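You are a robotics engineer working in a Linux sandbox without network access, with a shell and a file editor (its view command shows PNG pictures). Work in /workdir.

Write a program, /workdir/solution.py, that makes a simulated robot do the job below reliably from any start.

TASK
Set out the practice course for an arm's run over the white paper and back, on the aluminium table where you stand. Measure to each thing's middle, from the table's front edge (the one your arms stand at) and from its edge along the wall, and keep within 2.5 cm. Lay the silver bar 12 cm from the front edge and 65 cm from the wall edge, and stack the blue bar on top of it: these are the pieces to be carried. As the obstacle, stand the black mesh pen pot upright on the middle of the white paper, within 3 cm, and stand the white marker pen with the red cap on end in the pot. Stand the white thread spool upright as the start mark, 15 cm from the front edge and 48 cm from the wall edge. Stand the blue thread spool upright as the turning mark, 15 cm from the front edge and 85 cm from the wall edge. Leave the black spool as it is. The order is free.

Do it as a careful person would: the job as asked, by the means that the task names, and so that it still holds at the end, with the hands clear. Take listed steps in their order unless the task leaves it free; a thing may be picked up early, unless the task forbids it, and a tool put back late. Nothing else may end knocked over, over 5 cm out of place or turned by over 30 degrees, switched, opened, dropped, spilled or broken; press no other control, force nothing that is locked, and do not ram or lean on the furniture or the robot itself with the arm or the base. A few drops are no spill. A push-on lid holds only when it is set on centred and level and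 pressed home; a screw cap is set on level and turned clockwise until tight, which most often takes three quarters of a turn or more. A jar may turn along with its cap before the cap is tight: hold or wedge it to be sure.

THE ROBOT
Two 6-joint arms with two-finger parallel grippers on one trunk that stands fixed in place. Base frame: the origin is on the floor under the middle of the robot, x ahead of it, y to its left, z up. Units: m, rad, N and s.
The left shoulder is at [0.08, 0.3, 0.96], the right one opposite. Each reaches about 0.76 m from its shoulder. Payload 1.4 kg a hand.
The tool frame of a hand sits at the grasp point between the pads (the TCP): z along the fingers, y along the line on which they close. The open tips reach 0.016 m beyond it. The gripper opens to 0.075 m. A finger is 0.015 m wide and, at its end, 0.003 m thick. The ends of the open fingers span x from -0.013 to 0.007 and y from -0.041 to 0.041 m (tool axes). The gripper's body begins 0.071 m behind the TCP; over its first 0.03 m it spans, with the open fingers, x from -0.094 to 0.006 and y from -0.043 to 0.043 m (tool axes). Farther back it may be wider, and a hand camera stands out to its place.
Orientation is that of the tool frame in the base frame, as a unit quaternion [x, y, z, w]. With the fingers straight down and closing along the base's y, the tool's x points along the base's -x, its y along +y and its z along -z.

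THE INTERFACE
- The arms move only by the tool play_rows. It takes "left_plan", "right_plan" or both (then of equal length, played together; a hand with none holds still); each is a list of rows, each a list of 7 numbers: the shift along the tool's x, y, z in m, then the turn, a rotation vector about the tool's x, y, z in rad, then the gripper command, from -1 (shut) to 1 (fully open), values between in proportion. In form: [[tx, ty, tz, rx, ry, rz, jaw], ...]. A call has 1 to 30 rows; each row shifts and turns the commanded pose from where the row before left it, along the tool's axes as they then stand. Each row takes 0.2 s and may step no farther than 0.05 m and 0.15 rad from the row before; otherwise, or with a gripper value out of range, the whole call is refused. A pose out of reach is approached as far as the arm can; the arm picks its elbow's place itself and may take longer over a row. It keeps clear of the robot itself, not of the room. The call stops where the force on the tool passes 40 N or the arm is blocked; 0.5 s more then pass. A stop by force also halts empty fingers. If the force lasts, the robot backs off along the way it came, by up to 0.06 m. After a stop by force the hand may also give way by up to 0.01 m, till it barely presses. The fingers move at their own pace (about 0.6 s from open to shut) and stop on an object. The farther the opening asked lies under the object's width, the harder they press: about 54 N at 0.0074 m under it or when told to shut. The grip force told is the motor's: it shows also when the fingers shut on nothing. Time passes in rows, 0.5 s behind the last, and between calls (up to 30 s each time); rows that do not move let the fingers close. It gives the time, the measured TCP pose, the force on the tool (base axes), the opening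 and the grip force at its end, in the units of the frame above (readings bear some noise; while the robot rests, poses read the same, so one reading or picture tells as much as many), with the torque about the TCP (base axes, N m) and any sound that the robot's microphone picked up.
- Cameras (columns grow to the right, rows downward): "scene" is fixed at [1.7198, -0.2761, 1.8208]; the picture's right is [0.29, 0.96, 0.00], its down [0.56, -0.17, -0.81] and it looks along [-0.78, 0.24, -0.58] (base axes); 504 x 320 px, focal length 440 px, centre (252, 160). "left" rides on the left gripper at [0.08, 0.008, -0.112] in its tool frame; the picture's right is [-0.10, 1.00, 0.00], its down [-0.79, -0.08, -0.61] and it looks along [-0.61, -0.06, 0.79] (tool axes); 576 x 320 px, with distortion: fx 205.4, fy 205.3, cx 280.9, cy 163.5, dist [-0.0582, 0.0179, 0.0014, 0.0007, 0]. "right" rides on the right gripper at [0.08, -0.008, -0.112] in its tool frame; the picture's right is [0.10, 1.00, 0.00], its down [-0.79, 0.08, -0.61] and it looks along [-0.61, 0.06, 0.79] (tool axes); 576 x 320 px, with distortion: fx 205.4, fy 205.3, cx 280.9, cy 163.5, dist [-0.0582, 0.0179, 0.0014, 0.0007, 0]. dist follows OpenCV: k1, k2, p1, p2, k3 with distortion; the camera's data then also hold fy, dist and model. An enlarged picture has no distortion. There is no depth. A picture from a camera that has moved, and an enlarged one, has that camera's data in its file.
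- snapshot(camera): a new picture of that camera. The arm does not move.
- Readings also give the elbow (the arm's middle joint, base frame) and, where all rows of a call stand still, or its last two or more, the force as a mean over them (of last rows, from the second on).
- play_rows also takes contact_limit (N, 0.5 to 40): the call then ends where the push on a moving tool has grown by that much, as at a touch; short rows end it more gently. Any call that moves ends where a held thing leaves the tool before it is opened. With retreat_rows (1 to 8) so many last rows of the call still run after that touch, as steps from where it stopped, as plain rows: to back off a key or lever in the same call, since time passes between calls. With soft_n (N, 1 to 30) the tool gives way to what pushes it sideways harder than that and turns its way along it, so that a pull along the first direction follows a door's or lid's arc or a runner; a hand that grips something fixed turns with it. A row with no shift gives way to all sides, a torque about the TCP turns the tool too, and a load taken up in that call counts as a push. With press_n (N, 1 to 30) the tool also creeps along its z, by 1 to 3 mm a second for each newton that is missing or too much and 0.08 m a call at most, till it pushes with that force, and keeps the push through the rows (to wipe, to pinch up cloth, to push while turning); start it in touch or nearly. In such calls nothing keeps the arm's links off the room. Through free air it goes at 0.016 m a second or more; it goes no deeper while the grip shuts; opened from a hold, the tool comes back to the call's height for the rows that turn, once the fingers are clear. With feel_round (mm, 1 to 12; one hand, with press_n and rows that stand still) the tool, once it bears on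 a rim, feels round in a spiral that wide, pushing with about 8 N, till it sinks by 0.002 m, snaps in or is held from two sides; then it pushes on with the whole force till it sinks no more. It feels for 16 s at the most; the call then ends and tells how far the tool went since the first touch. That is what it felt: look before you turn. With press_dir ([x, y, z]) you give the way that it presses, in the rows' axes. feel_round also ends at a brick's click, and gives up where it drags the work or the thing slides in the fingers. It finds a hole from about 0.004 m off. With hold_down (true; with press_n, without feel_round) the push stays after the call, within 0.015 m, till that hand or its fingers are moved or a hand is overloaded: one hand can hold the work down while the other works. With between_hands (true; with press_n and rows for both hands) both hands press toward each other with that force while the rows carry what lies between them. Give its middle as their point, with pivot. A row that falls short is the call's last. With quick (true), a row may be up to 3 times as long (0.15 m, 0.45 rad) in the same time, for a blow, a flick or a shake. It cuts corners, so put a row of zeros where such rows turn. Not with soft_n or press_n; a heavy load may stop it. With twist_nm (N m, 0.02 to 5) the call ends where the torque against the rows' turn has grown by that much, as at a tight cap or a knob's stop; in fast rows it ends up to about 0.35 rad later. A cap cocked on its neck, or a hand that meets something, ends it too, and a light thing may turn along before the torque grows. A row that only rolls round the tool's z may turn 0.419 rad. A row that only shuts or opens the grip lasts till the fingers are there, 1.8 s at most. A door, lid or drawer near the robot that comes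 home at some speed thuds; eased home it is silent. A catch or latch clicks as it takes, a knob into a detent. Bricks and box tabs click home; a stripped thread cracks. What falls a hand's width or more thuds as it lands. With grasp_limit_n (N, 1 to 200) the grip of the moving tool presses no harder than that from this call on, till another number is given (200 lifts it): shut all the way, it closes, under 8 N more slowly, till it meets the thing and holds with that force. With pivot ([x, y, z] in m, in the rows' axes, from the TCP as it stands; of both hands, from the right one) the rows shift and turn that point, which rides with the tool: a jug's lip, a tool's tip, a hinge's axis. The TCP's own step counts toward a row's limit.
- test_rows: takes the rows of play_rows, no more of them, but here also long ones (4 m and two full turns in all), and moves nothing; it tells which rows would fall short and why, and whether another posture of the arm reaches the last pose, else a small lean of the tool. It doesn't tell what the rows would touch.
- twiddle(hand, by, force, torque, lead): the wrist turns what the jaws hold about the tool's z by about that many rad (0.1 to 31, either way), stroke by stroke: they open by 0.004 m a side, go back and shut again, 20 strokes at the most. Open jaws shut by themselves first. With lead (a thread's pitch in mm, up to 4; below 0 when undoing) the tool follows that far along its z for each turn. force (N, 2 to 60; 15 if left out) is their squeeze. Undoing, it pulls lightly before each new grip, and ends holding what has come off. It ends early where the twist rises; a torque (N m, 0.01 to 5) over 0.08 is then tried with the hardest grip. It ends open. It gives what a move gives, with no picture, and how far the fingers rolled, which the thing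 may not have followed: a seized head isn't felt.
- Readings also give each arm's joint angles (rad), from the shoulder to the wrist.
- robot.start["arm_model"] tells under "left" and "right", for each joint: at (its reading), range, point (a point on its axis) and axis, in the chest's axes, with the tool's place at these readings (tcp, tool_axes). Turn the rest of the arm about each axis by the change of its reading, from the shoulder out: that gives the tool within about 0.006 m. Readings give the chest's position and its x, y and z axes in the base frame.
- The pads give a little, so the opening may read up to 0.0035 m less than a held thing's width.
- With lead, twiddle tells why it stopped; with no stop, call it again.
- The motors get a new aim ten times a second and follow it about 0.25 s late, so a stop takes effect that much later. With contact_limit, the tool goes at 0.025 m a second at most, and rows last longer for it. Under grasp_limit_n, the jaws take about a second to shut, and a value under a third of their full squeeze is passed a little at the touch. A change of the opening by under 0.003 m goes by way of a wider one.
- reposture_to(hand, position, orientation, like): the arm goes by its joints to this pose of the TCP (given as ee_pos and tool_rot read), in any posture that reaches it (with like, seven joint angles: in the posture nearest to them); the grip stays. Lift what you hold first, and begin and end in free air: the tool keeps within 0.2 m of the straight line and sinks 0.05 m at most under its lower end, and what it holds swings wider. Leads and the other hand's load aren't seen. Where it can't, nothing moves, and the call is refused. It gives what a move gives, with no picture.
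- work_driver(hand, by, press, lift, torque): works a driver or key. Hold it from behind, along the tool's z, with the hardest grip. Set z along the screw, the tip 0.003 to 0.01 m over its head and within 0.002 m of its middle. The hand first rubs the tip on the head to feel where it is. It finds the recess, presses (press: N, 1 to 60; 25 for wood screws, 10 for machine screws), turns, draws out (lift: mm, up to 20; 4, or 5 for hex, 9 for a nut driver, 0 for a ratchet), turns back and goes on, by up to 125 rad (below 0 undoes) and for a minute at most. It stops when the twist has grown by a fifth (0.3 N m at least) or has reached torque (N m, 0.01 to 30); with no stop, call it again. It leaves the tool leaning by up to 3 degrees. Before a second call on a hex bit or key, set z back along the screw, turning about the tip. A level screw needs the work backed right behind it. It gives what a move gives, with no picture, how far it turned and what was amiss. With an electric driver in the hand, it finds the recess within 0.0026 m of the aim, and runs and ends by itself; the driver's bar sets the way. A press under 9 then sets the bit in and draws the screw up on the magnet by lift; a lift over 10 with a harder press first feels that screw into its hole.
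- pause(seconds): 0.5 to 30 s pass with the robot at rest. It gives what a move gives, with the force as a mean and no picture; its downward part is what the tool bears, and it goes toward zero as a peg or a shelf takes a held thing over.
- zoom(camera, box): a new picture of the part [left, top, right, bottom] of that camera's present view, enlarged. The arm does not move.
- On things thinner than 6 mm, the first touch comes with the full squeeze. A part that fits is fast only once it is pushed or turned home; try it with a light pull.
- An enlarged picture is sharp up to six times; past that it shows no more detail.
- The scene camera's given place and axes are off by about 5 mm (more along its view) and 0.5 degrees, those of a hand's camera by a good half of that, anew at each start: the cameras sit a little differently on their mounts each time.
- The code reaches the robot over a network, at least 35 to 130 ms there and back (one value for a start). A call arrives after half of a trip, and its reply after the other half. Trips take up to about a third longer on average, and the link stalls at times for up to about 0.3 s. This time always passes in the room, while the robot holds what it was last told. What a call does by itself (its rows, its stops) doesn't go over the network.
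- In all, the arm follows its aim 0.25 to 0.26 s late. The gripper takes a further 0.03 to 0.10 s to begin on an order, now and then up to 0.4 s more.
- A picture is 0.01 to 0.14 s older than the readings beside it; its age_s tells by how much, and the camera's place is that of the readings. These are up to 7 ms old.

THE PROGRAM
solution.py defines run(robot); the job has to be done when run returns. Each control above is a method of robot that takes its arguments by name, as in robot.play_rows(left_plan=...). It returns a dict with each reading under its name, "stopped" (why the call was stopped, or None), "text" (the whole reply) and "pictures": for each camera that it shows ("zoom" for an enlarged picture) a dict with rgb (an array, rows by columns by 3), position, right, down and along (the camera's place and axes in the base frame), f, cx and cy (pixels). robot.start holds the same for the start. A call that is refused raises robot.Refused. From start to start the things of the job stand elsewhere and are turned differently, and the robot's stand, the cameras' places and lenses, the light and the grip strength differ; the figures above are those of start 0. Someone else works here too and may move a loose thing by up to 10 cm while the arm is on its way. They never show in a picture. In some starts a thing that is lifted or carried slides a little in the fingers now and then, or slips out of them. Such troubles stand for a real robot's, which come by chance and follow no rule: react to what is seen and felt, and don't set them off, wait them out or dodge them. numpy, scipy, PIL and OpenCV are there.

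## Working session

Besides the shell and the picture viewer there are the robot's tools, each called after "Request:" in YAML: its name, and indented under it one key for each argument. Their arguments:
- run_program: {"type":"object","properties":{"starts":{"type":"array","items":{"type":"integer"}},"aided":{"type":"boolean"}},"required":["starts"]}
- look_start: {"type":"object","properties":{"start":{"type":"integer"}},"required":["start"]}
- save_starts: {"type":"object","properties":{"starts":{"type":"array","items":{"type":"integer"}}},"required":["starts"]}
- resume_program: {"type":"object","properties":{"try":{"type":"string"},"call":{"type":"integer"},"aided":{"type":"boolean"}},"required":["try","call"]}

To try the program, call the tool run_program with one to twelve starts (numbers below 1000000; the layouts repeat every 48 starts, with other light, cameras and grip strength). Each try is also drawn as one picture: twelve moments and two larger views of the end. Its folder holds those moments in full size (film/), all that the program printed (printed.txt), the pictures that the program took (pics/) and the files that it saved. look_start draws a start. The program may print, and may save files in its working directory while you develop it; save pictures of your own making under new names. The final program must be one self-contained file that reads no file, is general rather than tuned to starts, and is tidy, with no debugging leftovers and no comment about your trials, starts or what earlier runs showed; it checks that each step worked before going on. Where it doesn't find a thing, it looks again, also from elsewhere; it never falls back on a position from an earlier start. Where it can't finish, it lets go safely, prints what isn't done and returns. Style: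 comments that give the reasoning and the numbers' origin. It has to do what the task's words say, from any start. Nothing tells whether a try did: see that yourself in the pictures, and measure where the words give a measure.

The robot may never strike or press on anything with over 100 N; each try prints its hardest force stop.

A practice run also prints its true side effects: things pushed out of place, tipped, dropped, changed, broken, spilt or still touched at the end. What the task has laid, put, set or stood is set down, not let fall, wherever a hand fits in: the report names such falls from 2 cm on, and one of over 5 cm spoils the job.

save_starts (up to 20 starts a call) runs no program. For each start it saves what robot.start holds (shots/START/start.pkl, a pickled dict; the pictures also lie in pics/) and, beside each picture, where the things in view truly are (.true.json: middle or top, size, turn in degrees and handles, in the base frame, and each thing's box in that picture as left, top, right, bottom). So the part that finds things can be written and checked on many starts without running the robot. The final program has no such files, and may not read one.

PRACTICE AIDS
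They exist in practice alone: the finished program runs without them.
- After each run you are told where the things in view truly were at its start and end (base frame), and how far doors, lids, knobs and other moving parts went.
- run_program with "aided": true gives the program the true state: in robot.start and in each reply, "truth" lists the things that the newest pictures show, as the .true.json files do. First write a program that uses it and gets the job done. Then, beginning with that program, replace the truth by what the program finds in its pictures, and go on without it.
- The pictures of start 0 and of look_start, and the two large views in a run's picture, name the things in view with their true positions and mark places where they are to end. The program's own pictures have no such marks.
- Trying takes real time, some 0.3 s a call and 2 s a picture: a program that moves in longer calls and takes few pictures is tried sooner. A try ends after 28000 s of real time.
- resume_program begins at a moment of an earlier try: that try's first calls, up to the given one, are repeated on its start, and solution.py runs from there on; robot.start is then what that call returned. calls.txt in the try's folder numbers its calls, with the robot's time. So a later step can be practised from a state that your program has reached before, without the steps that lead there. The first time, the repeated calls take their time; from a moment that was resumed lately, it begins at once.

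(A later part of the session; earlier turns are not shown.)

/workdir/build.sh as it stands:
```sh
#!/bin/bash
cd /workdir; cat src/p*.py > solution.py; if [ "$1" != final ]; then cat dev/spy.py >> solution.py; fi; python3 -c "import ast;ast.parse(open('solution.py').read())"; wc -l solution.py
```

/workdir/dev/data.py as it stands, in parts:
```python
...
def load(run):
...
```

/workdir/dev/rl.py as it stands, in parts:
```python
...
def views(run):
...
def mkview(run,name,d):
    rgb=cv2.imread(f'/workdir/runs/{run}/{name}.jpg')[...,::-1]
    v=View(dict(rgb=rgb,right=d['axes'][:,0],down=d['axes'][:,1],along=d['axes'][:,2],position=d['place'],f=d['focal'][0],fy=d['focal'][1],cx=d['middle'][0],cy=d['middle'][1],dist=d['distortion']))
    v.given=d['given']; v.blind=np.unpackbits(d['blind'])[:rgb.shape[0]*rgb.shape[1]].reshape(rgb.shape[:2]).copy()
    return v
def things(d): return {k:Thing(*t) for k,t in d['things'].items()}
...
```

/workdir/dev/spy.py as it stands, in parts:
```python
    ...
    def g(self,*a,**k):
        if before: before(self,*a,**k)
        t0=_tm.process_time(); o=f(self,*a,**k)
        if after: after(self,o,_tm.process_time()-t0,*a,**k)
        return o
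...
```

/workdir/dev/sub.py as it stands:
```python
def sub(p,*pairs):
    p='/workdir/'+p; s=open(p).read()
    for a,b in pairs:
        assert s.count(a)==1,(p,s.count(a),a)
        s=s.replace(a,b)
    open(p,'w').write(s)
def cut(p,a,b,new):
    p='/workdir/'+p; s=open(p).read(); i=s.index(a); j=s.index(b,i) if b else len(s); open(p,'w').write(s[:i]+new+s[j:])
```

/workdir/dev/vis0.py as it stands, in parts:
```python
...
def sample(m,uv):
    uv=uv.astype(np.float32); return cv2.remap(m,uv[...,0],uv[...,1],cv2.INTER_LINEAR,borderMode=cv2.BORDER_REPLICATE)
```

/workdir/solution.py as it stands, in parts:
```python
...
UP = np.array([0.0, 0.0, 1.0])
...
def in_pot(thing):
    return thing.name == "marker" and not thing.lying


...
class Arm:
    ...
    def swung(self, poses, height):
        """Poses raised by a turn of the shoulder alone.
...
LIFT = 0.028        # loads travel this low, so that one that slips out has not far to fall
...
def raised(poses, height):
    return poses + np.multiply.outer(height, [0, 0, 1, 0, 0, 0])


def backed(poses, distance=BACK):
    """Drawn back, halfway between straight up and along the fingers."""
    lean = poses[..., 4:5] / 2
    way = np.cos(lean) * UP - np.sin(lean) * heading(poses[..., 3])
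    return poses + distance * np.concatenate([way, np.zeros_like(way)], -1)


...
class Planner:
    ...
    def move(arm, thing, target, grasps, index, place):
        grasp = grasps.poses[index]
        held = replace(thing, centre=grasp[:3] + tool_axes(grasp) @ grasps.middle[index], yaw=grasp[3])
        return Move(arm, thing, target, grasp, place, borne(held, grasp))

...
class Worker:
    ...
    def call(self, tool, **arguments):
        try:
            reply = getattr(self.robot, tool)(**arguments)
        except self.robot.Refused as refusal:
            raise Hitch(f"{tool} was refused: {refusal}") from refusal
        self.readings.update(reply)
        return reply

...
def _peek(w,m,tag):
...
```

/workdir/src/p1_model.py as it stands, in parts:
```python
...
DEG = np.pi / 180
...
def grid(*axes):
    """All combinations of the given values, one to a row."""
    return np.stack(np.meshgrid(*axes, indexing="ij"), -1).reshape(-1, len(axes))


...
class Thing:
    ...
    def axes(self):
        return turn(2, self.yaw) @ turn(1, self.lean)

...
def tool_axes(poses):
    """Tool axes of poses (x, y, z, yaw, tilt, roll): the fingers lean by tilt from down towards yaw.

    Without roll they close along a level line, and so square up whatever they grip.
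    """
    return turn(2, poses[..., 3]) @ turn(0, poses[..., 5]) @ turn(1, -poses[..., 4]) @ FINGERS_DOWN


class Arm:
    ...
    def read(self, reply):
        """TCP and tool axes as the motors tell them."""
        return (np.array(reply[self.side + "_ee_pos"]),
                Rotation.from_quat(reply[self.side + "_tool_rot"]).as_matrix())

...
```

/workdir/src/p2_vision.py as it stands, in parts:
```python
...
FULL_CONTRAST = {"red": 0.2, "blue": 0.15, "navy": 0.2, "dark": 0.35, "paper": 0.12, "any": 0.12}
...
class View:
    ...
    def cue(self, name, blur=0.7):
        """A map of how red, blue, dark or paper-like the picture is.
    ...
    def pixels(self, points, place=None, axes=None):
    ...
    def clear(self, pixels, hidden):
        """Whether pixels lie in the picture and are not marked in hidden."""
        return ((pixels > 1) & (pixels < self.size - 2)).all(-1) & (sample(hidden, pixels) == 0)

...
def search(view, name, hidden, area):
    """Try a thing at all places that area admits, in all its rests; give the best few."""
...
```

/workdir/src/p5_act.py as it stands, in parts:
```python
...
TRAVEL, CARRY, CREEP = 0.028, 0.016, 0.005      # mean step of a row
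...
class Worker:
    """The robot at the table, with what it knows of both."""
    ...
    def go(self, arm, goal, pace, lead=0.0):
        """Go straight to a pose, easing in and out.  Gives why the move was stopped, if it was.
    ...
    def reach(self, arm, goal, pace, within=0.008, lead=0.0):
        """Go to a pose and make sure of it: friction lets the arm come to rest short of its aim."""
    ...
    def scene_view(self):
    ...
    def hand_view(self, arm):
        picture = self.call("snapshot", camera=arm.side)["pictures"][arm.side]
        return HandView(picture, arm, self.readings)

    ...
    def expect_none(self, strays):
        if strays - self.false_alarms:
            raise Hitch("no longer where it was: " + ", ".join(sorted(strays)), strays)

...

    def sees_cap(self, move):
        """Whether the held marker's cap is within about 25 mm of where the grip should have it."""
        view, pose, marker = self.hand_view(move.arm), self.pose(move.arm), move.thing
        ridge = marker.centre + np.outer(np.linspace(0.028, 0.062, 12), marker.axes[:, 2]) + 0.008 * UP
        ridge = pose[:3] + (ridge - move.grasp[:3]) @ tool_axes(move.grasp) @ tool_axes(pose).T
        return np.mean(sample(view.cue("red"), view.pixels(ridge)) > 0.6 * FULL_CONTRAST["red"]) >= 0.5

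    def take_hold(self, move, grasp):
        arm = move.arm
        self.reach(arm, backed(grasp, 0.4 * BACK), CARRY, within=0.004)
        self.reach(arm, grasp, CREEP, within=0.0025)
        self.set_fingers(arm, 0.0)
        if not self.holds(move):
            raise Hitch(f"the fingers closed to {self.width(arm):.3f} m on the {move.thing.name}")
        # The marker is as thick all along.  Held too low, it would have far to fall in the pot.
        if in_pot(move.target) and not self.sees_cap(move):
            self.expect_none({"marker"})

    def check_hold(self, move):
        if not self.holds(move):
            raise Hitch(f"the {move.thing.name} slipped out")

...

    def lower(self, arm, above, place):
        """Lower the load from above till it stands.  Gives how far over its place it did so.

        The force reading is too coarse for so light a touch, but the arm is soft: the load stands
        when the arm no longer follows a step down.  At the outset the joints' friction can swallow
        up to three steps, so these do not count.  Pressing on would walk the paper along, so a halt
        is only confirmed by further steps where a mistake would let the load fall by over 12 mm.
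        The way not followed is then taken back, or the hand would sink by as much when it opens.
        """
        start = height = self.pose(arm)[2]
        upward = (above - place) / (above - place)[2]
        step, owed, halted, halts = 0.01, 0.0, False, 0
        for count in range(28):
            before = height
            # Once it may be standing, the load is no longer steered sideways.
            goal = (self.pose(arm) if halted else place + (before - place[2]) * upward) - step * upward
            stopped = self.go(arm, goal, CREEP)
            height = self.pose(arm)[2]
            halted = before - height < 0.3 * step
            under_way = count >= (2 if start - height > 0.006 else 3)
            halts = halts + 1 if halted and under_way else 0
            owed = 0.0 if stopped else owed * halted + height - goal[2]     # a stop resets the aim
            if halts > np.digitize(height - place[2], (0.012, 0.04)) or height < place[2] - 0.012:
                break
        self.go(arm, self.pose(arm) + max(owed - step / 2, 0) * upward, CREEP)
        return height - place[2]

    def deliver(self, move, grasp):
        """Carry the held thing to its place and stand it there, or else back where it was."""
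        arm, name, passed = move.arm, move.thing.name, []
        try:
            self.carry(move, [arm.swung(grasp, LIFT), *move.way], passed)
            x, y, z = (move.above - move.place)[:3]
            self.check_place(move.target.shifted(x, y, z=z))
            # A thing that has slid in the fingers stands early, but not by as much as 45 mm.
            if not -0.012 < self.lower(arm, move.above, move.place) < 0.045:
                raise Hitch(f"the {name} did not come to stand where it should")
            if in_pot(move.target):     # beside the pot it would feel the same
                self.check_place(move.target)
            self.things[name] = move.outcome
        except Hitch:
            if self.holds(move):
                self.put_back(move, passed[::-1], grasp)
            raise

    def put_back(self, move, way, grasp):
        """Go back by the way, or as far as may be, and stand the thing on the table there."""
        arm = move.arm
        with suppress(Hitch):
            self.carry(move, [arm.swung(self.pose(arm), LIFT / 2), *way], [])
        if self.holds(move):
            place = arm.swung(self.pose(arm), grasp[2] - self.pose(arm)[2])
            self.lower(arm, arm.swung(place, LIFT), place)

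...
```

```bash
cd /workdir && cat src/p2_vision.py
```

```text
# ---------------------------------------------------------------------------- pictures

# The step across an outline that counts as a full match, for each colour cue.
FULL_CONTRAST = {"red": 0.2, "blue": 0.15, "navy": 0.2, "dark": 0.35, "paper": 0.12, "any": 0.12}

# Convex pieces of the gripper, in tool axes, measured in enlarged scene pictures.  A finger is a
# three-cornered plate; its corners are (x, thickness outward from its inner face, z).
FINGER = np.array([(x, y * thick, z) for x, z, thick in (
    (0.0076, 0.016, 0.003), (-0.005, 0.016, 0.003), (-0.047, -0.035, 0.013),
    (0.0076, -0.071, 0.029), (-0.094, -0.05, 0.029), (-0.094, -0.071, 0.029)) for y in (0, 1)])
PALM = grid((-0.094, 0.008), (-0.05, 0.05), (-0.11, -0.058))
BEHIND_PALM = [grid((-0.08, 0), (-0.035, 0.035), (-0.2, -0.1)),         # the gripper's motor
               grid((-0.14, -0.08), (-0.035, 0.035), (-0.225, -0.13)),  # the wrist's motor
               grid((0, 0.1), (-0.02, 0.02), (-0.135, -0.105))]         # the camera on its stalk


def fingers(opening):
    return [(FINGER + [0, opening / 2, 0]) * [1, side, 1] for side in (-1, 1)]


def arm_pieces(arm, readings):
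    """Convex pieces that enclose an arm and its hand."""
    tcp, axes = arm.true(*arm.read(readings))
    joints = arm.links(arm.inverse(tcp, axes)[0])
    hand = [*fingers(readings[arm.side + "_grip_width"]), PALM, *BEHIND_PALM]
    links = [np.vstack([cuboid(0.07, 0.07, 0.07) + end for end in link])
             for link in zip(joints, joints[1:])]
    return [piece @ axes.T + tcp for piece in hand] + links


def sample(image, pixels):
    """Interpolated values of an image at an array of (column, row) pairs."""
    flat = pixels.reshape(-1, 2).astype(np.float32)
    padded = np.resize(flat, (len(flat) // 1024 + 1, 1024, 2))    # remap wants a 2-D block
    values = cv2.remap(image, padded, None, cv2.INTER_LINEAR, borderMode=cv2.BORDER_REPLICATE)
    return values.reshape(-1, *image.shape[2:])[:len(flat)].reshape(
        pixels.shape[:-1] + image.shape[2:])


def outline(corners, eye, count):
    """Evenly spaced points on a convex solid's outline as seen from eye, with its tangents."""
    rays = corners - eye
    ahead = unit(rays.mean(0))
    across = unit(np.cross(ahead, np.eye(3)[np.abs(ahead).argmin()]))
    flat = rays @ np.stack([across, np.cross(ahead, across)], 1) / (rays @ ahead)[:, None]
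    hull = cv2.convexHull(flat.astype(np.float32), returnPoints=False)[:, 0]
    hull = np.r_[hull, hull[0]]
    walked = np.r_[0, np.cumsum(np.linalg.norm(np.diff(flat[hull], axis=0), axis=1))]
    stops = (np.arange(count) + 0.5) / count * walked[-1]
    side = np.searchsorted(walked, stops) - 1
    share = (stops - walked[side]) / (walked[side + 1] - walked[side])
    along = corners[hull[side + 1]] - corners[hull[side]]
    return corners[hull[side]] + share[:, None] * along, unit(along)


class View:
    """A picture with its camera.  place and axes are the best known; given holds the told ones."""

    def __init__(self, picture):
        self.rgb = np.asarray(picture["rgb"], np.float32)
        self.size = np.array(self.rgb.shape[1::-1])
        axes = np.stack([picture["right"], picture["down"], picture["along"]], 1)
        self.given = np.array(picture["position"], float), Rotation.from_matrix(axes).as_matrix()
        self.place, self.axes = self.given
        self.focal = np.array([picture["f"], picture.get("fy", picture["f"])])
        self.middle = np.array([picture["cx"], picture["cy"]])
        self.distortion = picture.get("dist")
        self.blind = np.zeros(self.rgb.shape[:2], np.uint8)
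        self.cues = {}

    def cue(self, name, blur=0.7):
        """A map of how red, blue, dark or paper-like the picture is.

        All are ratios, so that exposure drops out, and only their steps are used, so that a
        colour cast drops out too.  12 grey levels are added to calm the grain in the dark.
        """
        if (name, blur) not in self.cues and blur > 0.7:
            self.cues[name, blur] = cv2.GaussianBlur(self.cue(name), (0, 0), blur)
        elif (name, blur) not in self.cues:
            image = cv2.GaussianBlur(self.rgb, (0, 0), 0.7) + 12
            red, green, blue = image.transpose(2, 0, 1)
            if name == "red":       # orange and yellow have far more green than blue
                values = np.maximum(red - green - np.abs(green - blue), 0) / (red + green)
            elif name == "blue":
                values = np.maximum((blue - red) / (blue + red), -0.05)
            elif name == "navy":    # blue where it is lit, black where it is not
                values = self.cue("blue") + 0.4 * self.cue("dark")
            elif name == "dark":
                values = -np.log(red + green + blue)
            elif name == "paper":   # lighter than the table, and bluer even than its glare
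                values = 2 * np.log(blue / green) + 0.5 * np.log(green)
            else:
                values = np.log(image) / np.sqrt(3, dtype=np.float32)
            self.cues[name, blur] = values
        return self.cues[name, blur]

    def contrast(self, name, inside, outside, blur=0.7):
        """The step of a cue from pixels inside an outline to pixels outside; 1 is a full match."""
        step = sample(self.cue(name, blur), inside) - sample(self.cue(name, blur), outside)
        return (np.linalg.norm(step, axis=-1) if name == "any" else step) / FULL_CONTRAST[name]

    def match(self, name, pixels, normals, hidden, blur):
        """How well outlines, one to a row, lie on steps of a cue: about 1 where they do."""
        step = self.contrast(name, pixels - 1.6 * blur * normals, pixels + 1.6 * blur * normals, blur)
        return np.where(self.clear(pixels, hidden), np.tanh(step) + 0.1 * step.clip(0, 4), 0.2).mean(1)

    def pixels(self, points, place=None, axes=None):
        if place is None:
            place, axes = self.place, self.axes
        local = (points - place) @ axes
        flat = local[..., :2] / np.maximum(local[..., 2:], 1e-3)
        if self.distortion is not None:     # OpenCV's model, held steady outside the picture
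            k1, k2, p1, p2, k3 = self.distortion
            x, y = flat[..., 0], flat[..., 1]
            r2 = np.minimum(x * x + y * y, 4)
            gain = 1 + r2 * (k1 + r2 * (k2 + r2 * k3))
            flat = np.stack([x * gain + 2 * p1 * x * y + p2 * (r2 + 2 * x * x),
                             y * gain + p1 * (r2 + 2 * y * y) + 2 * p2 * x * y], -1)
        return flat * self.focal + self.middle

    def in_front(self, points):
        return ((points - self.place) @ self.axes[:, 2]).min() > 0.015

    def clear(self, pixels, hidden):
        """Whether pixels lie in the picture and are not marked in hidden."""
        return ((pixels > 1) & (pixels < self.size - 2)).all(-1) & (sample(hidden, pixels) == 0)

    def cover(self, mask, corners, grow):
        """Mark a convex solid in mask, with grow pixels to spare."""
        if self.in_front(corners):
            hull = cv2.convexHull(np.clip(self.pixels(corners), -3000, 3000).astype(np.float32))
            hull = np.round(hull).astype(np.int32)
            cv2.fillConvexPoly(mask, hull, 1)
            cv2.polylines(mask, [hull], True, 1, 2 * grow + 1)

    def hidden_by(self, others, behind=None):
        """Mask of the pixels that are blind or show other things (those before behind, if given)."""
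        mask = self.blind.copy()
        for other in others:
            nearer = behind is None or behind.name == "paper" or (
                np.linalg.norm(other.centre - self.place) < np.linalg.norm(behind.centre - self.place))
            if nearer and other.name != "paper":
                self.cover(mask, other.corners(), 1)
        return mask

    def traced(self, corners, count):
        """Points on a solid's outline, their pixels and the outward normals there."""
        points, tangents = outline(corners, self.place, count)
        pixels = self.pixels(points)
        normals = unit(self.pixels(points + 1e-4 * tangents) - pixels)[:, ::-1] * [1, -1]
        normals *= np.sign(((pixels - pixels.mean(0)) * normals).sum())
        return points, pixels, normals


class HandView(View):
    """A hand camera's picture, with the readings that it was taken at."""

    def __init__(self, picture, arm, reply):
        super().__init__(picture)
        self.arm = arm
        self.tcp, tool = arm.read(reply)
        self.angles = arm.inverse(self.tcp, tool)[0]
        self.mounted = tool.T @ (self.place - self.tcp), tool.T @ self.axes
        # The mount is up to 3 mm off, which is 6 pixels at the fingers.
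        for piece in fingers(reply[arm.side + "_grip_width"]) + [PALM]:
            self.cover(self.blind, piece @ tool.T + self.tcp, 6)
        self.place, self.axes = self.camera(arm.offsets, arm.shift, arm.mount)

    def camera(self, offsets, shift, mount):
        """The camera's place and axes, if the arm has these errors."""
        tcp, tool = self.arm.forward(self.angles + offsets)
        return (tcp + shift + tool @ (self.mounted[0] + mount[3:]),
                tool @ rotation(mount[:3]) @ self.mounted[1])


def tiles(view):
    """Boxes of the scene picture that cover the workplace, enlarged to about 1.4 mm a pixel."""
    points = grid(np.arange(0.25, 0.92, 0.03), np.arange(-0.52, 0.86, 0.03), (TABLE_Z, TABLE_Z + 0.12))
    pixels = view.pixels(points)
    pixels = pixels[view.clear(pixels, view.blind)]
    depth = np.mean((points - view.place) @ view.axes[:, 2])
    size = view.size / min(6, depth / view.focal[0] / 0.0014)
    low, high, overlap = pixels.min(0), pixels.max(0), 0.12 * size
    counts = np.ceil((high - low - overlap) / (size - overlap)).astype(int)
    corners = grid(*map(np.linspace, low, high - size, counts)).clip(0, view.size - size)
    return [np.r_[corner, corner + size].tolist() for corner in corners
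            if (abs(pixels - corner - size / 2) < (size - overlap) / 2).all(1).any()]


def stitch(pictures):
    """One picture from equally enlarged ones.  Their exposures differ, so the seams are faded."""
    middles = np.array([[p["cx"], p["cy"]] for p in pictures])
    middle = middles.max(0)
    height, width = pictures[0]["rgb"].shape[:2]
    size = tuple(np.ceil(middle - middles.min(0) + [width, height]).astype(int))
    rows, columns = np.ogrid[:height, :width]
    fade = (np.minimum(rows + 1, height - rows).clip(0, 30)
            * np.minimum(columns + 1, width - columns).clip(0, 30))[..., None]
    total = 0
    for picture, own in zip(pictures, middles):
        scale = pictures[0]["f"] / picture["f"]
        weighed = np.dstack([picture["rgb"] * fade, fade]).astype(np.float32)
        total = total + cv2.warpAffine(weighed, np.c_[scale * np.eye(2), middle - scale * own], size)
    view = View({**pictures[0], "cx": middle[0], "cy": middle[1],
                 "rgb": total[..., :3] / np.maximum(total[..., 3:], 1e-3)})
    view.blind = cv2.dilate((total[..., 3] < 0.5).astype(np.uint8), np.ones((13, 13), np.uint8))
    return view


# ---------------------------------------------------------------------------- finding things

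@dataclass
class Edges:
    """Edges found for a thing's outline: its points (own axes), and pixels and normals seen."""
    points: np.ndarray
    pixels: np.ndarray
    normals: np.ndarray
    support: float      # share of the visible outline that has an edge right at it
    visible: float      # share of the outline that is in view

    def misfit(self, view, thing, place=None, axes=None):
        """How many pixels each edge lies off the outline."""
        points = self.points @ thing.axes.T + thing.centre
        return ((view.pixels(points, place, axes) - self.pixels) * self.normals).sum(1)


def find_edges(view, thing, hidden, reach):
    """Seek the thing's edges across its expected outline, up to reach pixels either way."""
    found, supports, visibles = [(np.zeros((0, 3)), np.zeros((0, 2)), np.zeros((0, 2)))], [], []
    for cue, corners, count in thing.parts():
        if not view.in_front(corners):
            visibles.append(0.0)
            continue
        points, pixels, normals = view.traced(corners, count)
        # A camera's error changes an outline's size by up to 3 %, which counts on large ones.
        slack = 0.015 * np.ptp(pixels, axis=0).clip(0, 200).mean()
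        steps = np.arange(-reach - slack, reach + slack, 0.5)
        across = normals[:, None]
        line = pixels[:, None] + steps[:, None] * across
        strength = view.contrast(cue, line - across, line + across)
        best = (strength.clip(0, 3) * np.exp(-0.5 * (steps / steps[0]) ** 2)).argmax(1)
        best = best.clip(1, len(steps) - 2)
        rows = np.arange(count)
        for _ in range(2):      # the nearness weight must not pull the edge off its crest
            best += np.sign(strength[rows, best + 1] - strength[rows, best - 1]).astype(int) * (
                np.maximum(strength[rows, best + 1], strength[rows, best - 1]) > strength[rows, best])
            best = best.clip(1, len(steps) - 2)
        before, peak, after = (strength[rows, best + i] for i in (-1, 0, 1))
        offset = steps[best] + (0.25 * (after - before)
                                / np.maximum(2 * peak - before - after, 1e-6)).clip(-0.5, 0.5)
        edge = pixels + offset[:, None] * normals
        visible = view.clear(pixels, hidden) & view.clear(edge + normals, hidden)
        good = visible & (peak > 0.3) & (peak >= np.maximum(before, after))
        found.append(((points[good] - thing.centre) @ thing.axes, edge[good], normals[good]))
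        visibles.append(visible.mean())
        supports.append((good & (np.abs(offset) < 1.5 + slack)).mean())
    return Edges(*map(np.vstack, zip(*found)), sum(supports) / max(sum(visibles), 1e-6),
                 float(np.mean(visibles)))


@dataclass
class Fit:
    """A thing as fitted to pictures."""
    thing: Thing
    support: float      # share of the visible outline that has an edge right at it
    visible: float      # how much outline is in view: 1 for each picture that shows all of it

    @property
    def trust(self):
        """From 0 to 1; a thing that is mostly hidden is trusted less."""
        return self.support * min(1.0, self.visible / 0.5)

    @property
    def evidence(self):
        """For choosing among fits: by chance alone, edges support up to half of an outline."""
        return self.visible * (self.support - 0.5)


def slide(views, masks, thing, reaches):
    """Slide and turn a thing till its outline lies on the edges found within so many pixels."""
    # The weak pull on the step holds whatever the pictures leave free, like a spool's yaw.
    # A lone hand camera may be a few millimetres too high or low, so the height gives a little.
    spread = np.array([0.02, 0.02, 0.3, 0.003 if isinstance(views[0], HandView) else 1e-5])
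    for reach in reaches:
        found = [find_edges(view, thing, mask, reach) for view, mask in zip(views, masks)]
        seen = [(view, edges) for view, edges in zip(views, found) if len(edges.points) >= 10]
        if not seen:
            break

        def residuals(scaled):
            moved = thing.shifted(*scaled * spread)
            return np.concatenate([edges.misfit(view, moved) for view, edges in seen] + [scaled])

        fit = least_squares(residuals, np.zeros(4), loss="cauchy", f_scale=max(0.8, reach / 4))
        thing = thing.shifted(*fit.x * spread)
    visible = sum(edges.visible for edges in found)
    supported = sum(edges.support * edges.visible for edges in found)
    return Fit(thing, supported / max(visible, 1e-6), visible)


def refine(views, thing, others):
    """The best fit near a thing's supposed place.  A wide search comes second, as it can stray."""
    masks = [view.hidden_by(others, thing) for view in views]
    near = slide(views, masks, thing, (4, 3, 3))
    if near.support > 0.9:
        return near
    return max(near, slide(views, masks, thing, (9, 6, 4, 3, 3)), key=lambda fit: fit.support)


def search(view, name, hidden, area):
    """Try a thing at all places that area admits, in all its rests; give the best few."""
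    shape = SHAPES[name]
    spacing, blur, turn_step = (0.008, 4, 4 * DEG) if name == "paper" else (0.004, 1.5, 7.5 * DEG)
    places = grid(np.arange(0.2, 0.95, spacing), np.arange(-0.6, 0.8, spacing), [TABLE_Z])
    places = places[area(places)]
    places = places[(places - view.place) @ view.axes[:, 2] > 0.05]
    places = places[view.clear(view.pixels(places), np.zeros_like(view.blind))]
    if len(places) == 0:
        return []
    # Skip the places where the thing's first part would not stand out from its surroundings.
    cue, spot = shape.parts[0][:2]
    width = np.sort(np.ptp(spot, axis=0))[1] * view.focal[0] / np.linalg.norm(
        places.mean(0) - view.place)
    lively = view.cue(cue, round(width / 5, 1)) - view.cue(cue, round(width, 1))
    lively = (lively > 0.25 * FULL_CONTRAST[cue]).astype(np.uint8) * (view.blind == 0)
    # An outline changes little while the thing stays within a cell of 0.2 m.
    cells = np.floor(places / 0.2).astype(int) @ [1, 100, 0]
    shifts, tried = places * [1, 1, 0], []
    for lean in shape.rests:
        for yaw in np.arange(0, shape.period, turn_step) if lean or name == "paper" else [0.0]:
            parts = resting(name, (0, 0), yaw, lean).parts()
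            likely = view.clear(view.pixels(shifts + parts[0][1].mean(0)), 1 - lively)
            for cell in np.unique(cells[likely]):
                batch = shifts[likely & (cells == cell)]
                score = 0
                for cue, corners, count in parts:
                    points, _, normals = view.traced(corners + batch.mean(0), count // 2)
                    pixels = view.pixels(points + (batch - batch.mean(0))[:, None])
                    score = score + view.match(cue, pixels, normals, hidden, blur)
                tried.append((score.max(), resting(name, batch[score.argmax()], yaw, lean)))
    picks = []
    for _, thing in sorted(tried, key=lambda pair: -pair[0]):
        if len(picks) < 8 and not any(
                pick.lean == thing.lean and pick.away(thing) < 0.01
                and abs(wrap(pick.yaw - thing.yaw)) < 0.2 for pick in picks):
            picks.append(thing)
    return picks


def locate(views, name, others, expected, area):
    """Find a thing where it is expected, or else in area, if one is given.  None if it is not seen."""
    def fitted(guess, views=views):
        fit = refine(views, guess, others)
        if on_top(fit.thing):   # a single view tells no heights
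            possible = len(views) > 1 or any(bears(other, fit.thing) for other in others)
        else:                   # two things cannot share a place: a like outline there is the other's
            possible = not any(fit.thing.away(other) < 0.7 * (guess.shape.radius + other.shape.radius)
                               for other in others
                               if "paper" not in (name, other.name) and not rides(other))
        # Seen from one side, a half-hidden standing thing can pass for a toppled one.
        return replace(fit, support=possible * fit.support - 0.1 * (guess.lean != guess.shape.rests[0]))

    fits = []
    if expected and expected.lean in expected.shape.rests:
        fit = fitted(expected)
        # A long thing's sides fit just as well when it has slid lengthwise; only its ends tell.
        for slid in (-0.02, 0.02) if expected.lying and fit.support < 0.85 else ():
            rival = fitted(expected.shifted(*slid * heading(expected.yaw)[:2]))
            fit = rival if rival.trust > fit.trust + 0.08 else fit
        if fit.trust >= 0.7:
            return fit.thing
        fits.append(fit)
    for view in views if area else ():
        found = [fitted(guess, [view]) for guess in search(view, name, view.hidden_by(others), area)]
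        for fit in sorted((fit for fit in found if fit.trust > 0.5), key=lambda fit: -fit.evidence)[:3]:
            guess = resting(name, fit.thing.centre, fit.thing.yaw, fit.thing.lean)
            fits.append(fitted(guess))
            if name == "blue bar":      # it would look the same from here if it lay on the other bar
                sight = view.place - guess.centre
                x, y, z = 2 * guess.shape.radius * sight / sight[2]
                fits.append(fitted(guess.shifted(x, y, z=z)))
    # In a single view, a corner of the desk can fit three of the paper's four sides.
    least = 0.85 if name == "paper" and len(views) == 1 else 0.58
    fits = [fit for fit in fits if area and fit.trust >= least]
    return max(fits, key=lambda fit: fit.evidence).thing if fits else None


def marker_in_pot(view, pot):
    """The marker as it leans on the pot's rim, known by its cap, or None."""
    tried = []
    for yaw, lean, aside in grid(np.arange(0, 360, 10) * DEG, np.arange(5, 36, 6) * DEG,
                                 (-0.012, 0, 0.012)):
        marker = Thing("marker", pot.centre, yaw, lean)
        inside = np.sqrt((pot.shape.radius - 0.011) ** 2 - aside ** 2)
        at_rim = pot.centre + turn(2, yaw) @ [inside, aside, pot.shape.length / 2]
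        over_middle = 0.092 / np.cos(lean) - marker.shape.length / 2    # the pot is 92 mm deep for it
        marker = replace(marker, centre=at_rim - over_middle * marker.axes[:, 2])
        cue, cap, count = marker.parts()[0]
        if view.in_front(cap):
            _, pixels, normals = view.traced(cap, count)
            tried.append((view.match(cue, pixels[None], normals, view.blind, 1.0)[0], marker))
    score, marker = max(tried, key=lambda pair: pair[0], default=(0, None))
    return marker if score > 0.6 else None
```

```bash
cd /workdir && cat > dev/t57.py <<'E'
exec(open('/workdir/dev/rl.py').read())
import re,os
rx=re.compile(r'#(\d+) ([lr]) go \[([^\]]*)\] y(-?\d+) t(-?\d+) r(-?\d+) err\(ahead,side,up\)\[([^\]]*)\] \[([^\]]*)\] F\[([^\]]*)\] w([\d.]+) g(\d+)')
out=[]
for f in sorted(glob.glob('runs/0[23]*/dbg.txt')):
    run=f.split('/')[1]; mv=None; V=None
    for l in open(f):
        if ' MOVE ' in l: mv={} if re.search(r'-> marker\([^)]*lean0',l) else None
        if mv is None: continue
        m=rx.search(l)
        if m: g=np.r_[np.array(m[3].split(),float),np.array([m[4],m[5],m[6]],float)*DEG]
        if 'aim corr' in l: corr=np.array(re.search(r'\[(.*)\]',l)[1].split(),float)/1000; tw=float(l.split()[-1])*DEG
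        if 'PEEK gripped' in l: mv['g']=g-np.r_[corr,tw,0,0]
        if 'PEEK above' in l and 'done' not in mv:
            mv['done']=1; n=int(l.split()[0][1:])
            V=V or views(run)
            c=[x for x in V if x[0]==n-1 and 'scene' in x[1]]
            if not c or not os.path.exists(f'runs/{run}/{c[0][1]}.jpg'): continue
            v=mkview(run,c[0][1],c[0][2]); mk=things(c[0][2])['marker']
            tail=mk.centre-0.064*mk.axes[:,2]
            tail=g[:3]+(tail-mv['g'][:3])@tool_axes(mv['g'])@tool_axes(g).T
            p=v.pixels(tail); mm=1000*np.linalg.norm(tail-v.place)/v.focal[0]
            res=[]
            for th in (.6,1.):
                yy,xx=np.nonzero(v.cue('red')>th*FULL_CONTRAST['red']); res.append(np.hypot(xx-p[0],yy-p[1]).min()*mm)
            pts=tail+grid(*[np.linspace(-.012,.012,7)]*3)
            out.append((run,*np.round(res),int(v.clear(p[None],v.blind)[0]),sample(v.cue('red'),v.pixels(pts)).max().round(2)))
for o in sorted(out,key=lambda o:o[4])[:14]: print(*o)
print(len(out),np.percentile([o[1] for o in out],[50,90,97]),sum(o[3] for o in out))
E
python3 dev/t57.py
```

```text
Traceback (most recent call last):
  File "/workdir/dev/t57.py", line 13, in <module>
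    if 'PEEK gripped' in l: mv['g']=g-np.r_[corr,tw,0,0]
                                    ^
NameError: name 'g' is not defined
```

```bash
cd /workdir && sed -i "s|^rx=.*|rx=re.compile(r'#(\\\\d+) ([lr]) go \\\\[([^\\\\]]*)\\\\] y(-?\\\\d+) t(-?\\\\d+)')|; s|np.array(\[m\[4\],m\[5\],m\[6\]\],float)|np.array([m[4],m[5],0],float)|; s|runs/0\[23\]\*/dbg.txt')|runs/02[3-9]*/dbg.txt')+glob.glob('runs/03*/dbg.txt')|" dev/t57.py && python3 dev/t57.py
```

```text
038_start544 51.0 52.0 1 0.0
032_start500 7.0 8.0 1 0.2
032_start482 6.0 8.0 1 0.22
025_start217 7.0 8.0 1 0.24
030_start385 3.0 4.0 1 0.24
030_start389 9.0 10.0 1 0.24
031_start452 4.0 5.0 1 0.24
032_start480 6.0 7.0 1 0.24
032_start497 1.0 2.0 1 0.24
032_start501 3.0 5.0 1 0.24
025_start201 1.0 1.0 1 0.25
031_start438 1.0 1.0 1 0.25
038_start543 6.0 7.0 1 0.25
023_start112 3.0 4.0 1 0.26
78 [2.   6.   8.69] 77
```

```bash
cd /workdir && cp -r src src_038 && python3 - <<'E'
import sys
sys.path.insert(0,'dev')
from sub import *
cut('src/p5_act.py','    def sees_cap(self, move):','    def take_hold(','''    def shows_red(self, view, move, points):
        """Which points, given round the marker as it lay, are red where the hand has taken them."""
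        pose = self.pose(move.arm)
        points = pose[:3] + (points - move.grasp[:3]) @ tool_axes(move.grasp) @ tool_axes(pose).T
        return sample(view.cue("red"), view.pixels(points)) > 0.6 * FULL_CONTRAST["red"]

    def sees_cap(self, move):
        """Whether the held marker's cap is within about 25 mm of where the grip should have it."""
        marker = move.thing
        ridge = marker.centre + np.outer(np.linspace(0.028, 0.062, 12), marker.axes[:, 2]) + 0.008 * UP
        return self.shows_red(self.hand_view(move.arm), move, ridge).mean() >= 0.5

    def sees_tail(self, move):
        """The same for its other end, which is to go into the pot."""
        tail = move.thing.centre - 0.064 * move.thing.axes[:, 2]
        near = tail + grid(*[np.linspace(-0.015, 0.015, 7)] * 3)
        return self.shows_red(self.scene_view(), move, near).any()

''')
sub('src/p5_act.py',
('''    def lower(self, arm, above, place):''','''    def lower(self, move, above, place):'''),
('''        start = height = self.pose(arm)[2]
''','''        arm = move.arm
        start = height = self.pose(arm)[2]
'''),
('''            stopped = self.go(arm, goal, CREEP)
            height''','''            stopped = self.go(arm, goal, CREEP)
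            self.check_hold(move)
            height'''),
('''            # A thing that has slid in the fingers stands early, but not by as much as 45 mm.
            if not -0.012 < self.lower(arm, move.above''','''            if in_pot(move.target) and not self.sees_tail(move):    # it can swing round in the fingers
                self.expect_none({"marker"})
            # A thing that has slid in the fingers stands early, but not by as much as 45 mm.
            if not -0.012 < self.lower(move, move.above'''),
('''            self.lower(arm, arm.swung(place, LIFT), place)''','''            self.lower(move, arm.swung(place, LIFT), place)'''))
E
./build.sh; awk 'length>105{print FILENAME": "FNR": "length}' src/*.py
cat > dev/exp_swing.py <<'E'

# experiment: the marker is twisted in the fingers once, by being gripped at another tilt than planned
_th=Worker.take_hold; _ca=Worker.carry; _S={'n':0}
def _th2(w,m,g):
    if in_pot(m.target) and _S['n']==0:
        _S['n']=1; g2=g.copy(); g2[4]-=42*DEG; g2[2]-=.002
        w.reach(m.arm,backed(g2),CARRY); _sc=Worker.sees_cap; Worker.sees_cap=lambda *a:True
        _th(w,m,g2); Worker.sees_cap=_sc
        w.reach(m.arm,raised(g2,.03),CARRY); w.reach(m.arm,raised(g,.13),CARRY)
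    else: _th(w,m,g)
def _ca2(w,m,way,passed):
    if _S['n']==1:
        _S['n']=2; _ca(w,m,[raised(way[0],.1),*[raised(p,max(1.02-p[2],0)) for p in way[1:]]],[]); passed+=list(way)
    else: _ca(w,m,way,passed)
Worker.take_hold=_th2; Worker.carry=_ca2
E
cat dev/exp_swing.py >> solution.py; grep -n "MOVE.*lean0" runs/038_start5{39,40,43}/dbg.txt
```

```text
1973 solution.py
runs/038_start539/dbg.txt:216:#321 MOVE 0s left marker(0.118,0.331,22) -> marker(0.363,0.635,lean0) tilt 15/95 way 3 h25
runs/038_start540/dbg.txt:240:#360 MOVE 0s left marker(0.122,0.360,23) -> marker(0.359,0.650,lean0) tilt 15/95 way 2 h25
runs/038_start543/dbg.txt:247:#368 MOVE 0s left marker(0.092,0.361,45) -> marker(0.357,0.631,lean0) tilt 10/90 way 2 h25
```

Request:
resume_program:
  try: "038_start539"
  call: 321
  aided: true

```text
start 539: the program ran to its end; ended at 597 s after 201 calls; force stops 0; side effects: none; picture: runs/039_start539/film.png
truly, at the start (base frame, m): raw aluminium bar middle [0.668, 0.096, 0.863], turned -87.0 degrees; aluminium table top top [0.822, 0.146, 0.85], turned -90.0 degrees; finished anodised bar middle [0.585, 0.362, 0.862], turned -63.0 degrees; pen pot middle [0.582, -0.187, 0.899], turned -173.0 degrees; sheet of paper middle [0.668, 0.102, 0.85]; marker pen middle [0.431, 0.158, 0.859], turned -162.0 degrees; part-used thread spool middle [0.404, -0.024, 0.895], turned -115.0 degrees; part-used thread spool middle [0.433, -0.249, 0.895], turned 110.0 degrees; computer plug middle [0.38, -0.55, 0.838], turned -90.0 degrees; thread spool middle [0.597, 0.495, 0.895], turned -90.0 degrees; power lead middle [0.586, -0.551, 0.836]; keyboard lead middle [0.624, -0.603, 0.82]
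truly, at the end (base frame, m): aluminium table top top [0.822, 0.146, 0.85], turned -90.0 degrees; finished anodised bar middle [0.433, 0.086, 0.887], turned -91.0 degrees; pen pot middle [0.675, 0.106, 0.899], turned -156.0 degrees; sheet of paper middle [0.673, 0.11, 0.85]; marker pen middle [0.688, 0.1, 0.92], turned -17.0 degrees; part-used thread spool middle [0.459, 0.26, 0.895], turned -78.0 degrees; part-used thread spool middle [0.461, -0.107, 0.895], turned 128.0 degrees; computer plug middle [0.38, -0.55, 0.838], turned -90.0 degrees
truly, parts that move: main switch turns from 0 (shut) to 90 (open) degrees: 90 at the start, 90 to 90 on the way, 90 at the end; feeder ram slides from 0 (shut) to 124 (open) mm: 0 at the start, 0 to 0 on the way, 0 at the end
Looking again: the left arm stays 0.091 m off its aim
The course is set out.
```

Request:
resume_program:
  try: "038_start543"
  call: 368
  aided: true

```text
start 543: the program ran to its end; ended at 610 s after 140 calls; force stops 0; side effects: none; picture: runs/040_start543/film.png
truly, at the start (base frame, m): raw aluminium bar middle [0.713, 0.159, 0.863], turned -88.0 degrees; aluminium table top top [0.871, 0.196, 0.85], turned -90.0 degrees; finished anodised bar middle [0.592, 0.354, 0.862], turned 115.0 degrees; pen pot middle [0.7, -0.19, 0.899], turned 98.0 degrees; sheet of paper middle [0.718, 0.152, 0.85]; marker pen middle [0.438, 0.321, 0.859], turned 50.0 degrees; part-used thread spool middle [0.499, 0.0, 0.895], turned 166.0 degrees; part-used thread spool middle [0.523, -0.266, 0.895], turned 90.0 degrees; computer plug middle [0.43, -0.5, 0.838], turned -90.0 degrees; power lead middle [0.636, -0.501, 0.836]; thread spool middle [0.647, 0.545, 0.895], turned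 -90.0 degrees; keyboard lead middle [0.674, -0.553, 0.82]
truly, at the end (base frame, m): raw aluminium bar middle [0.486, 0.143, 0.862], turned -91.0 degrees; aluminium table top top [0.871, 0.196, 0.85], turned -90.0 degrees; finished anodised bar middle [0.486, 0.142, 0.887], turned 90.0 degrees; pen pot middle [0.717, 0.165, 0.899], turned 152.0 degrees; sheet of paper middle [0.714, 0.175, 0.85]; marker pen middle [0.733, 0.161, 0.92], turned -10.0 degrees; part-used thread spool middle [0.51, 0.317, 0.895], turned -158.0 degrees; part-used thread spool middle [0.508, -0.052, 0.895], turned 115.0 degrees; computer plug middle [0.43, -0.5, 0.838], turned -90.0 degrees
truly, parts that move: main switch turns from 0 (shut) to 90 (open) degrees: 90 at the start, 90 to 90 on the way, 90 at the end
Looking again: the left arm stays 0.077 m off its aim
The course is set out.
```

```bash
cd /workdir && cat > dev/exp_swing.py <<'E'

# experiment: the marker swings in the fingers once, as the grip is loosened on the way
_ca=Worker.carry; _S={'n':0}
def _ca2(w,m,way,passed):
    if _S['n']==0 and in_pot(m.target):
        _S['n']=1; mid=raised(way[0],.11); mid[4]=m.grasp[4]+48*DEG
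        w.reach(m.arm,way[0],CARRY); w.reach(m.arm,mid,CARRY); _peek(w,m,'mid')
        for lim in (4,2,1):
            w.call('play_rows',**{m.arm.side+'_plan':[[0,0,0,0,0,0,-1]]*4},grasp_limit_n=lim); _peek(w,m,f'loose{lim}')
            t=[t for t in w.readings['truth'] if t['name']=='marker pen']
            if not t or t[0]['tilt']>70: break
        w.call('play_rows',**{m.arm.side+'_plan':[[0,0,0,0,0,0,-1]]*4},grasp_limit_n=200); _peek(w,m,'tight')
        _ca(w,m,[mid,raised(way[-1],0)],[]); passed+=list(way)
    else: _ca(w,m,way,passed)
Worker.carry=_ca2
E
./build.sh; cat dev/exp_swing.py >> solution.py
```

```text
1973 solution.py
```

Request:
resume_program:
  try: "038_start543"
  call: 368
  aided: true

```text
start 543: the program ran to its end; ended at 578 s after 114 calls; force stops 0; side effects: none; picture: runs/041_start543/film.png
truly, at the start (base frame, m): raw aluminium bar middle [0.713, 0.159, 0.863], turned -88.0 degrees; aluminium table top top [0.871, 0.196, 0.85], turned -90.0 degrees; finished anodised bar middle [0.592, 0.354, 0.862], turned 115.0 degrees; pen pot middle [0.7, -0.19, 0.899], turned 98.0 degrees; sheet of paper middle [0.718, 0.152, 0.85]; marker pen middle [0.438, 0.321, 0.859], turned 50.0 degrees; part-used thread spool middle [0.499, 0.0, 0.895], turned 166.0 degrees; part-used thread spool middle [0.523, -0.266, 0.895], turned 90.0 degrees; computer plug middle [0.43, -0.5, 0.838], turned -90.0 degrees; power lead middle [0.636, -0.501, 0.836]; thread spool middle [0.647, 0.545, 0.895], turned -90.0 degrees; keyboard lead middle [0.674, -0.553, 0.82]
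truly, at the end (base frame, m): raw aluminium bar middle [0.486, 0.143, 0.862], turned -91.0 degrees; aluminium table top top [0.871, 0.196, 0.85], turned -90.0 degrees; finished anodised bar middle [0.486, 0.142, 0.887], turned 90.0 degrees; pen pot middle [0.72, 0.165, 0.899], turned 152.0 degrees; sheet of paper middle [0.716, 0.175, 0.85]; marker pen middle [0.735, 0.162, 0.92], turned -11.0 degrees; part-used thread spool middle [0.511, 0.317, 0.895], turned -162.0 degrees; part-used thread spool middle [0.508, -0.052, 0.895], turned 115.0 degrees; computer plug middle [0.43, -0.5, 0.838], turned -90.0 degrees
truly, parts that move: main switch turns from 0 (shut) to 90 (open) degrees: 90 at the start, 90 to 90 on the way, 90 at the end
The course is set out.
```

```bash
cd /workdir; grep -n "PEEK\|LOWERED" runs/041_start543/dbg.txt | cut -c1-160; python3 - <<'E'
import pickle
L=pickle.load(open('/workdir/runs/041_start543/log.pkl','rb'))
for x in L:
    if x[1]=='play_rows' and 'grasp_limit_n' in x[2]: print(x[0],x[2]['grasp_limit_n'],x[3]['left_grip_width'],x[3]['left_grasp_force'])
E
```

```text
23:  #46 PEEK gripped off(ahead,side,up) [-2.4  1.1 -0.5] {'yaw': 44.0, 'tilt': 0, 'foot_top_z': [0.85, 0.868]}
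27:  #50 PEEK mid off(ahead,side,up) [-0.8  1.9 -0.2] {'yaw': 43.0, 'tilt': 48, 'foot_top_z': [0.908, 1.02]}
28:  #52 PEEK loose4 off(ahead,side,up) [-1.3  1.6 -0.3] {'yaw': 44.0, 'tilt': 48, 'foot_top_z': [0.908, 1.02]}
29:  #54 PEEK loose2 off(ahead,side,up) [-1.4  1.6 -0.3] {'yaw': 43.0, 'tilt': 48, 'foot_top_z': [0.908, 1.02]}
30:  #56 PEEK loose1 off(ahead,side,up) [-1.3  1.6 -0.2] {'yaw': 43.0, 'tilt': 48, 'foot_top_z': [0.908, 1.02]}
31:  #58 PEEK tight off(ahead,side,up) [-1.2  1.5 -0.2] {'yaw': 43.0, 'tilt': 48, 'foot_top_z': [0.908, 1.02]}
35:  #74 PEEK above off(ahead,side,up) [-1.1  0.4 -0.6] {'yaw': -15.0, 'tilt': 80, 'foot_top_z': [0.996, 1.133]}
54:  #92 LOWERED 0.3
55:  #99 PEEK lowered off(ahead,side,up) [ 0.7 -1.  -0.1] {'yaw': -13.0, 'tilt': 81, 'foot_top_z': [0.854, 0.99]}
51 4 0.0201 6.6
53 2 0.0201 6.5
55 1 0.0201 6.1
57 200 0.0191 53.4
```

```bash
cd /workdir && cat > dev/exp_swing.py <<'E'

# experiment: the tail is missed once
_st=Worker.sees_tail; _S={'n':0}
def _st2(w,m):
    _S['n']+=1
    return _S['n']>1 and _st(w,m)
Worker.sees_tail=_st2
E
./build.sh; cat dev/exp_swing.py >> solution.py
```

```text
1973 solution.py
```

Request:
resume_program:
  try: "038_start543"
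  call: 368
  aided: true

```text
start 543: the program ran to its end; ended at 697 s after 193 calls; force stops 0; side effects: none; picture: runs/042_start543/film.png
truly, at the start (base frame, m): raw aluminium bar middle [0.713, 0.159, 0.863], turned -88.0 degrees; aluminium table top top [0.871, 0.196, 0.85], turned -90.0 degrees; finished anodised bar middle [0.592, 0.354, 0.862], turned 115.0 degrees; pen pot middle [0.7, -0.19, 0.899], turned 98.0 degrees; sheet of paper middle [0.718, 0.152, 0.85]; marker pen middle [0.438, 0.321, 0.859], turned 50.0 degrees; part-used thread spool middle [0.499, 0.0, 0.895], turned 166.0 degrees; part-used thread spool middle [0.523, -0.266, 0.895], turned 90.0 degrees; computer plug middle [0.43, -0.5, 0.838], turned -90.0 degrees; power lead middle [0.636, -0.501, 0.836]; thread spool middle [0.647, 0.545, 0.895], turned -90.0 degrees; keyboard lead middle [0.674, -0.553, 0.82]
truly, at the end (base frame, m): raw aluminium bar middle [0.486, 0.143, 0.862], turned -91.0 degrees; aluminium table top top [0.871, 0.196, 0.85], turned -90.0 degrees; finished anodised bar middle [0.486, 0.142, 0.887], turned 90.0 degrees; pen pot middle [0.719, 0.165, 0.899], turned 152.0 degrees; sheet of paper middle [0.715, 0.175, 0.85]; marker pen middle [0.735, 0.161, 0.92], turned -10.0 degrees; part-used thread spool middle [0.51, 0.317, 0.895], turned -158.0 degrees; part-used thread spool middle [0.508, -0.052, 0.895], turned 115.0 degrees; computer plug middle [0.43, -0.5, 0.838], turned -90.0 degrees
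truly, parts that move: main switch turns from 0 (shut) to 90 (open) degrees: 90 at the start, 90 to 90 on the way, 90 at the end
Looking again: no longer where it was: marker
The course is set out.
```

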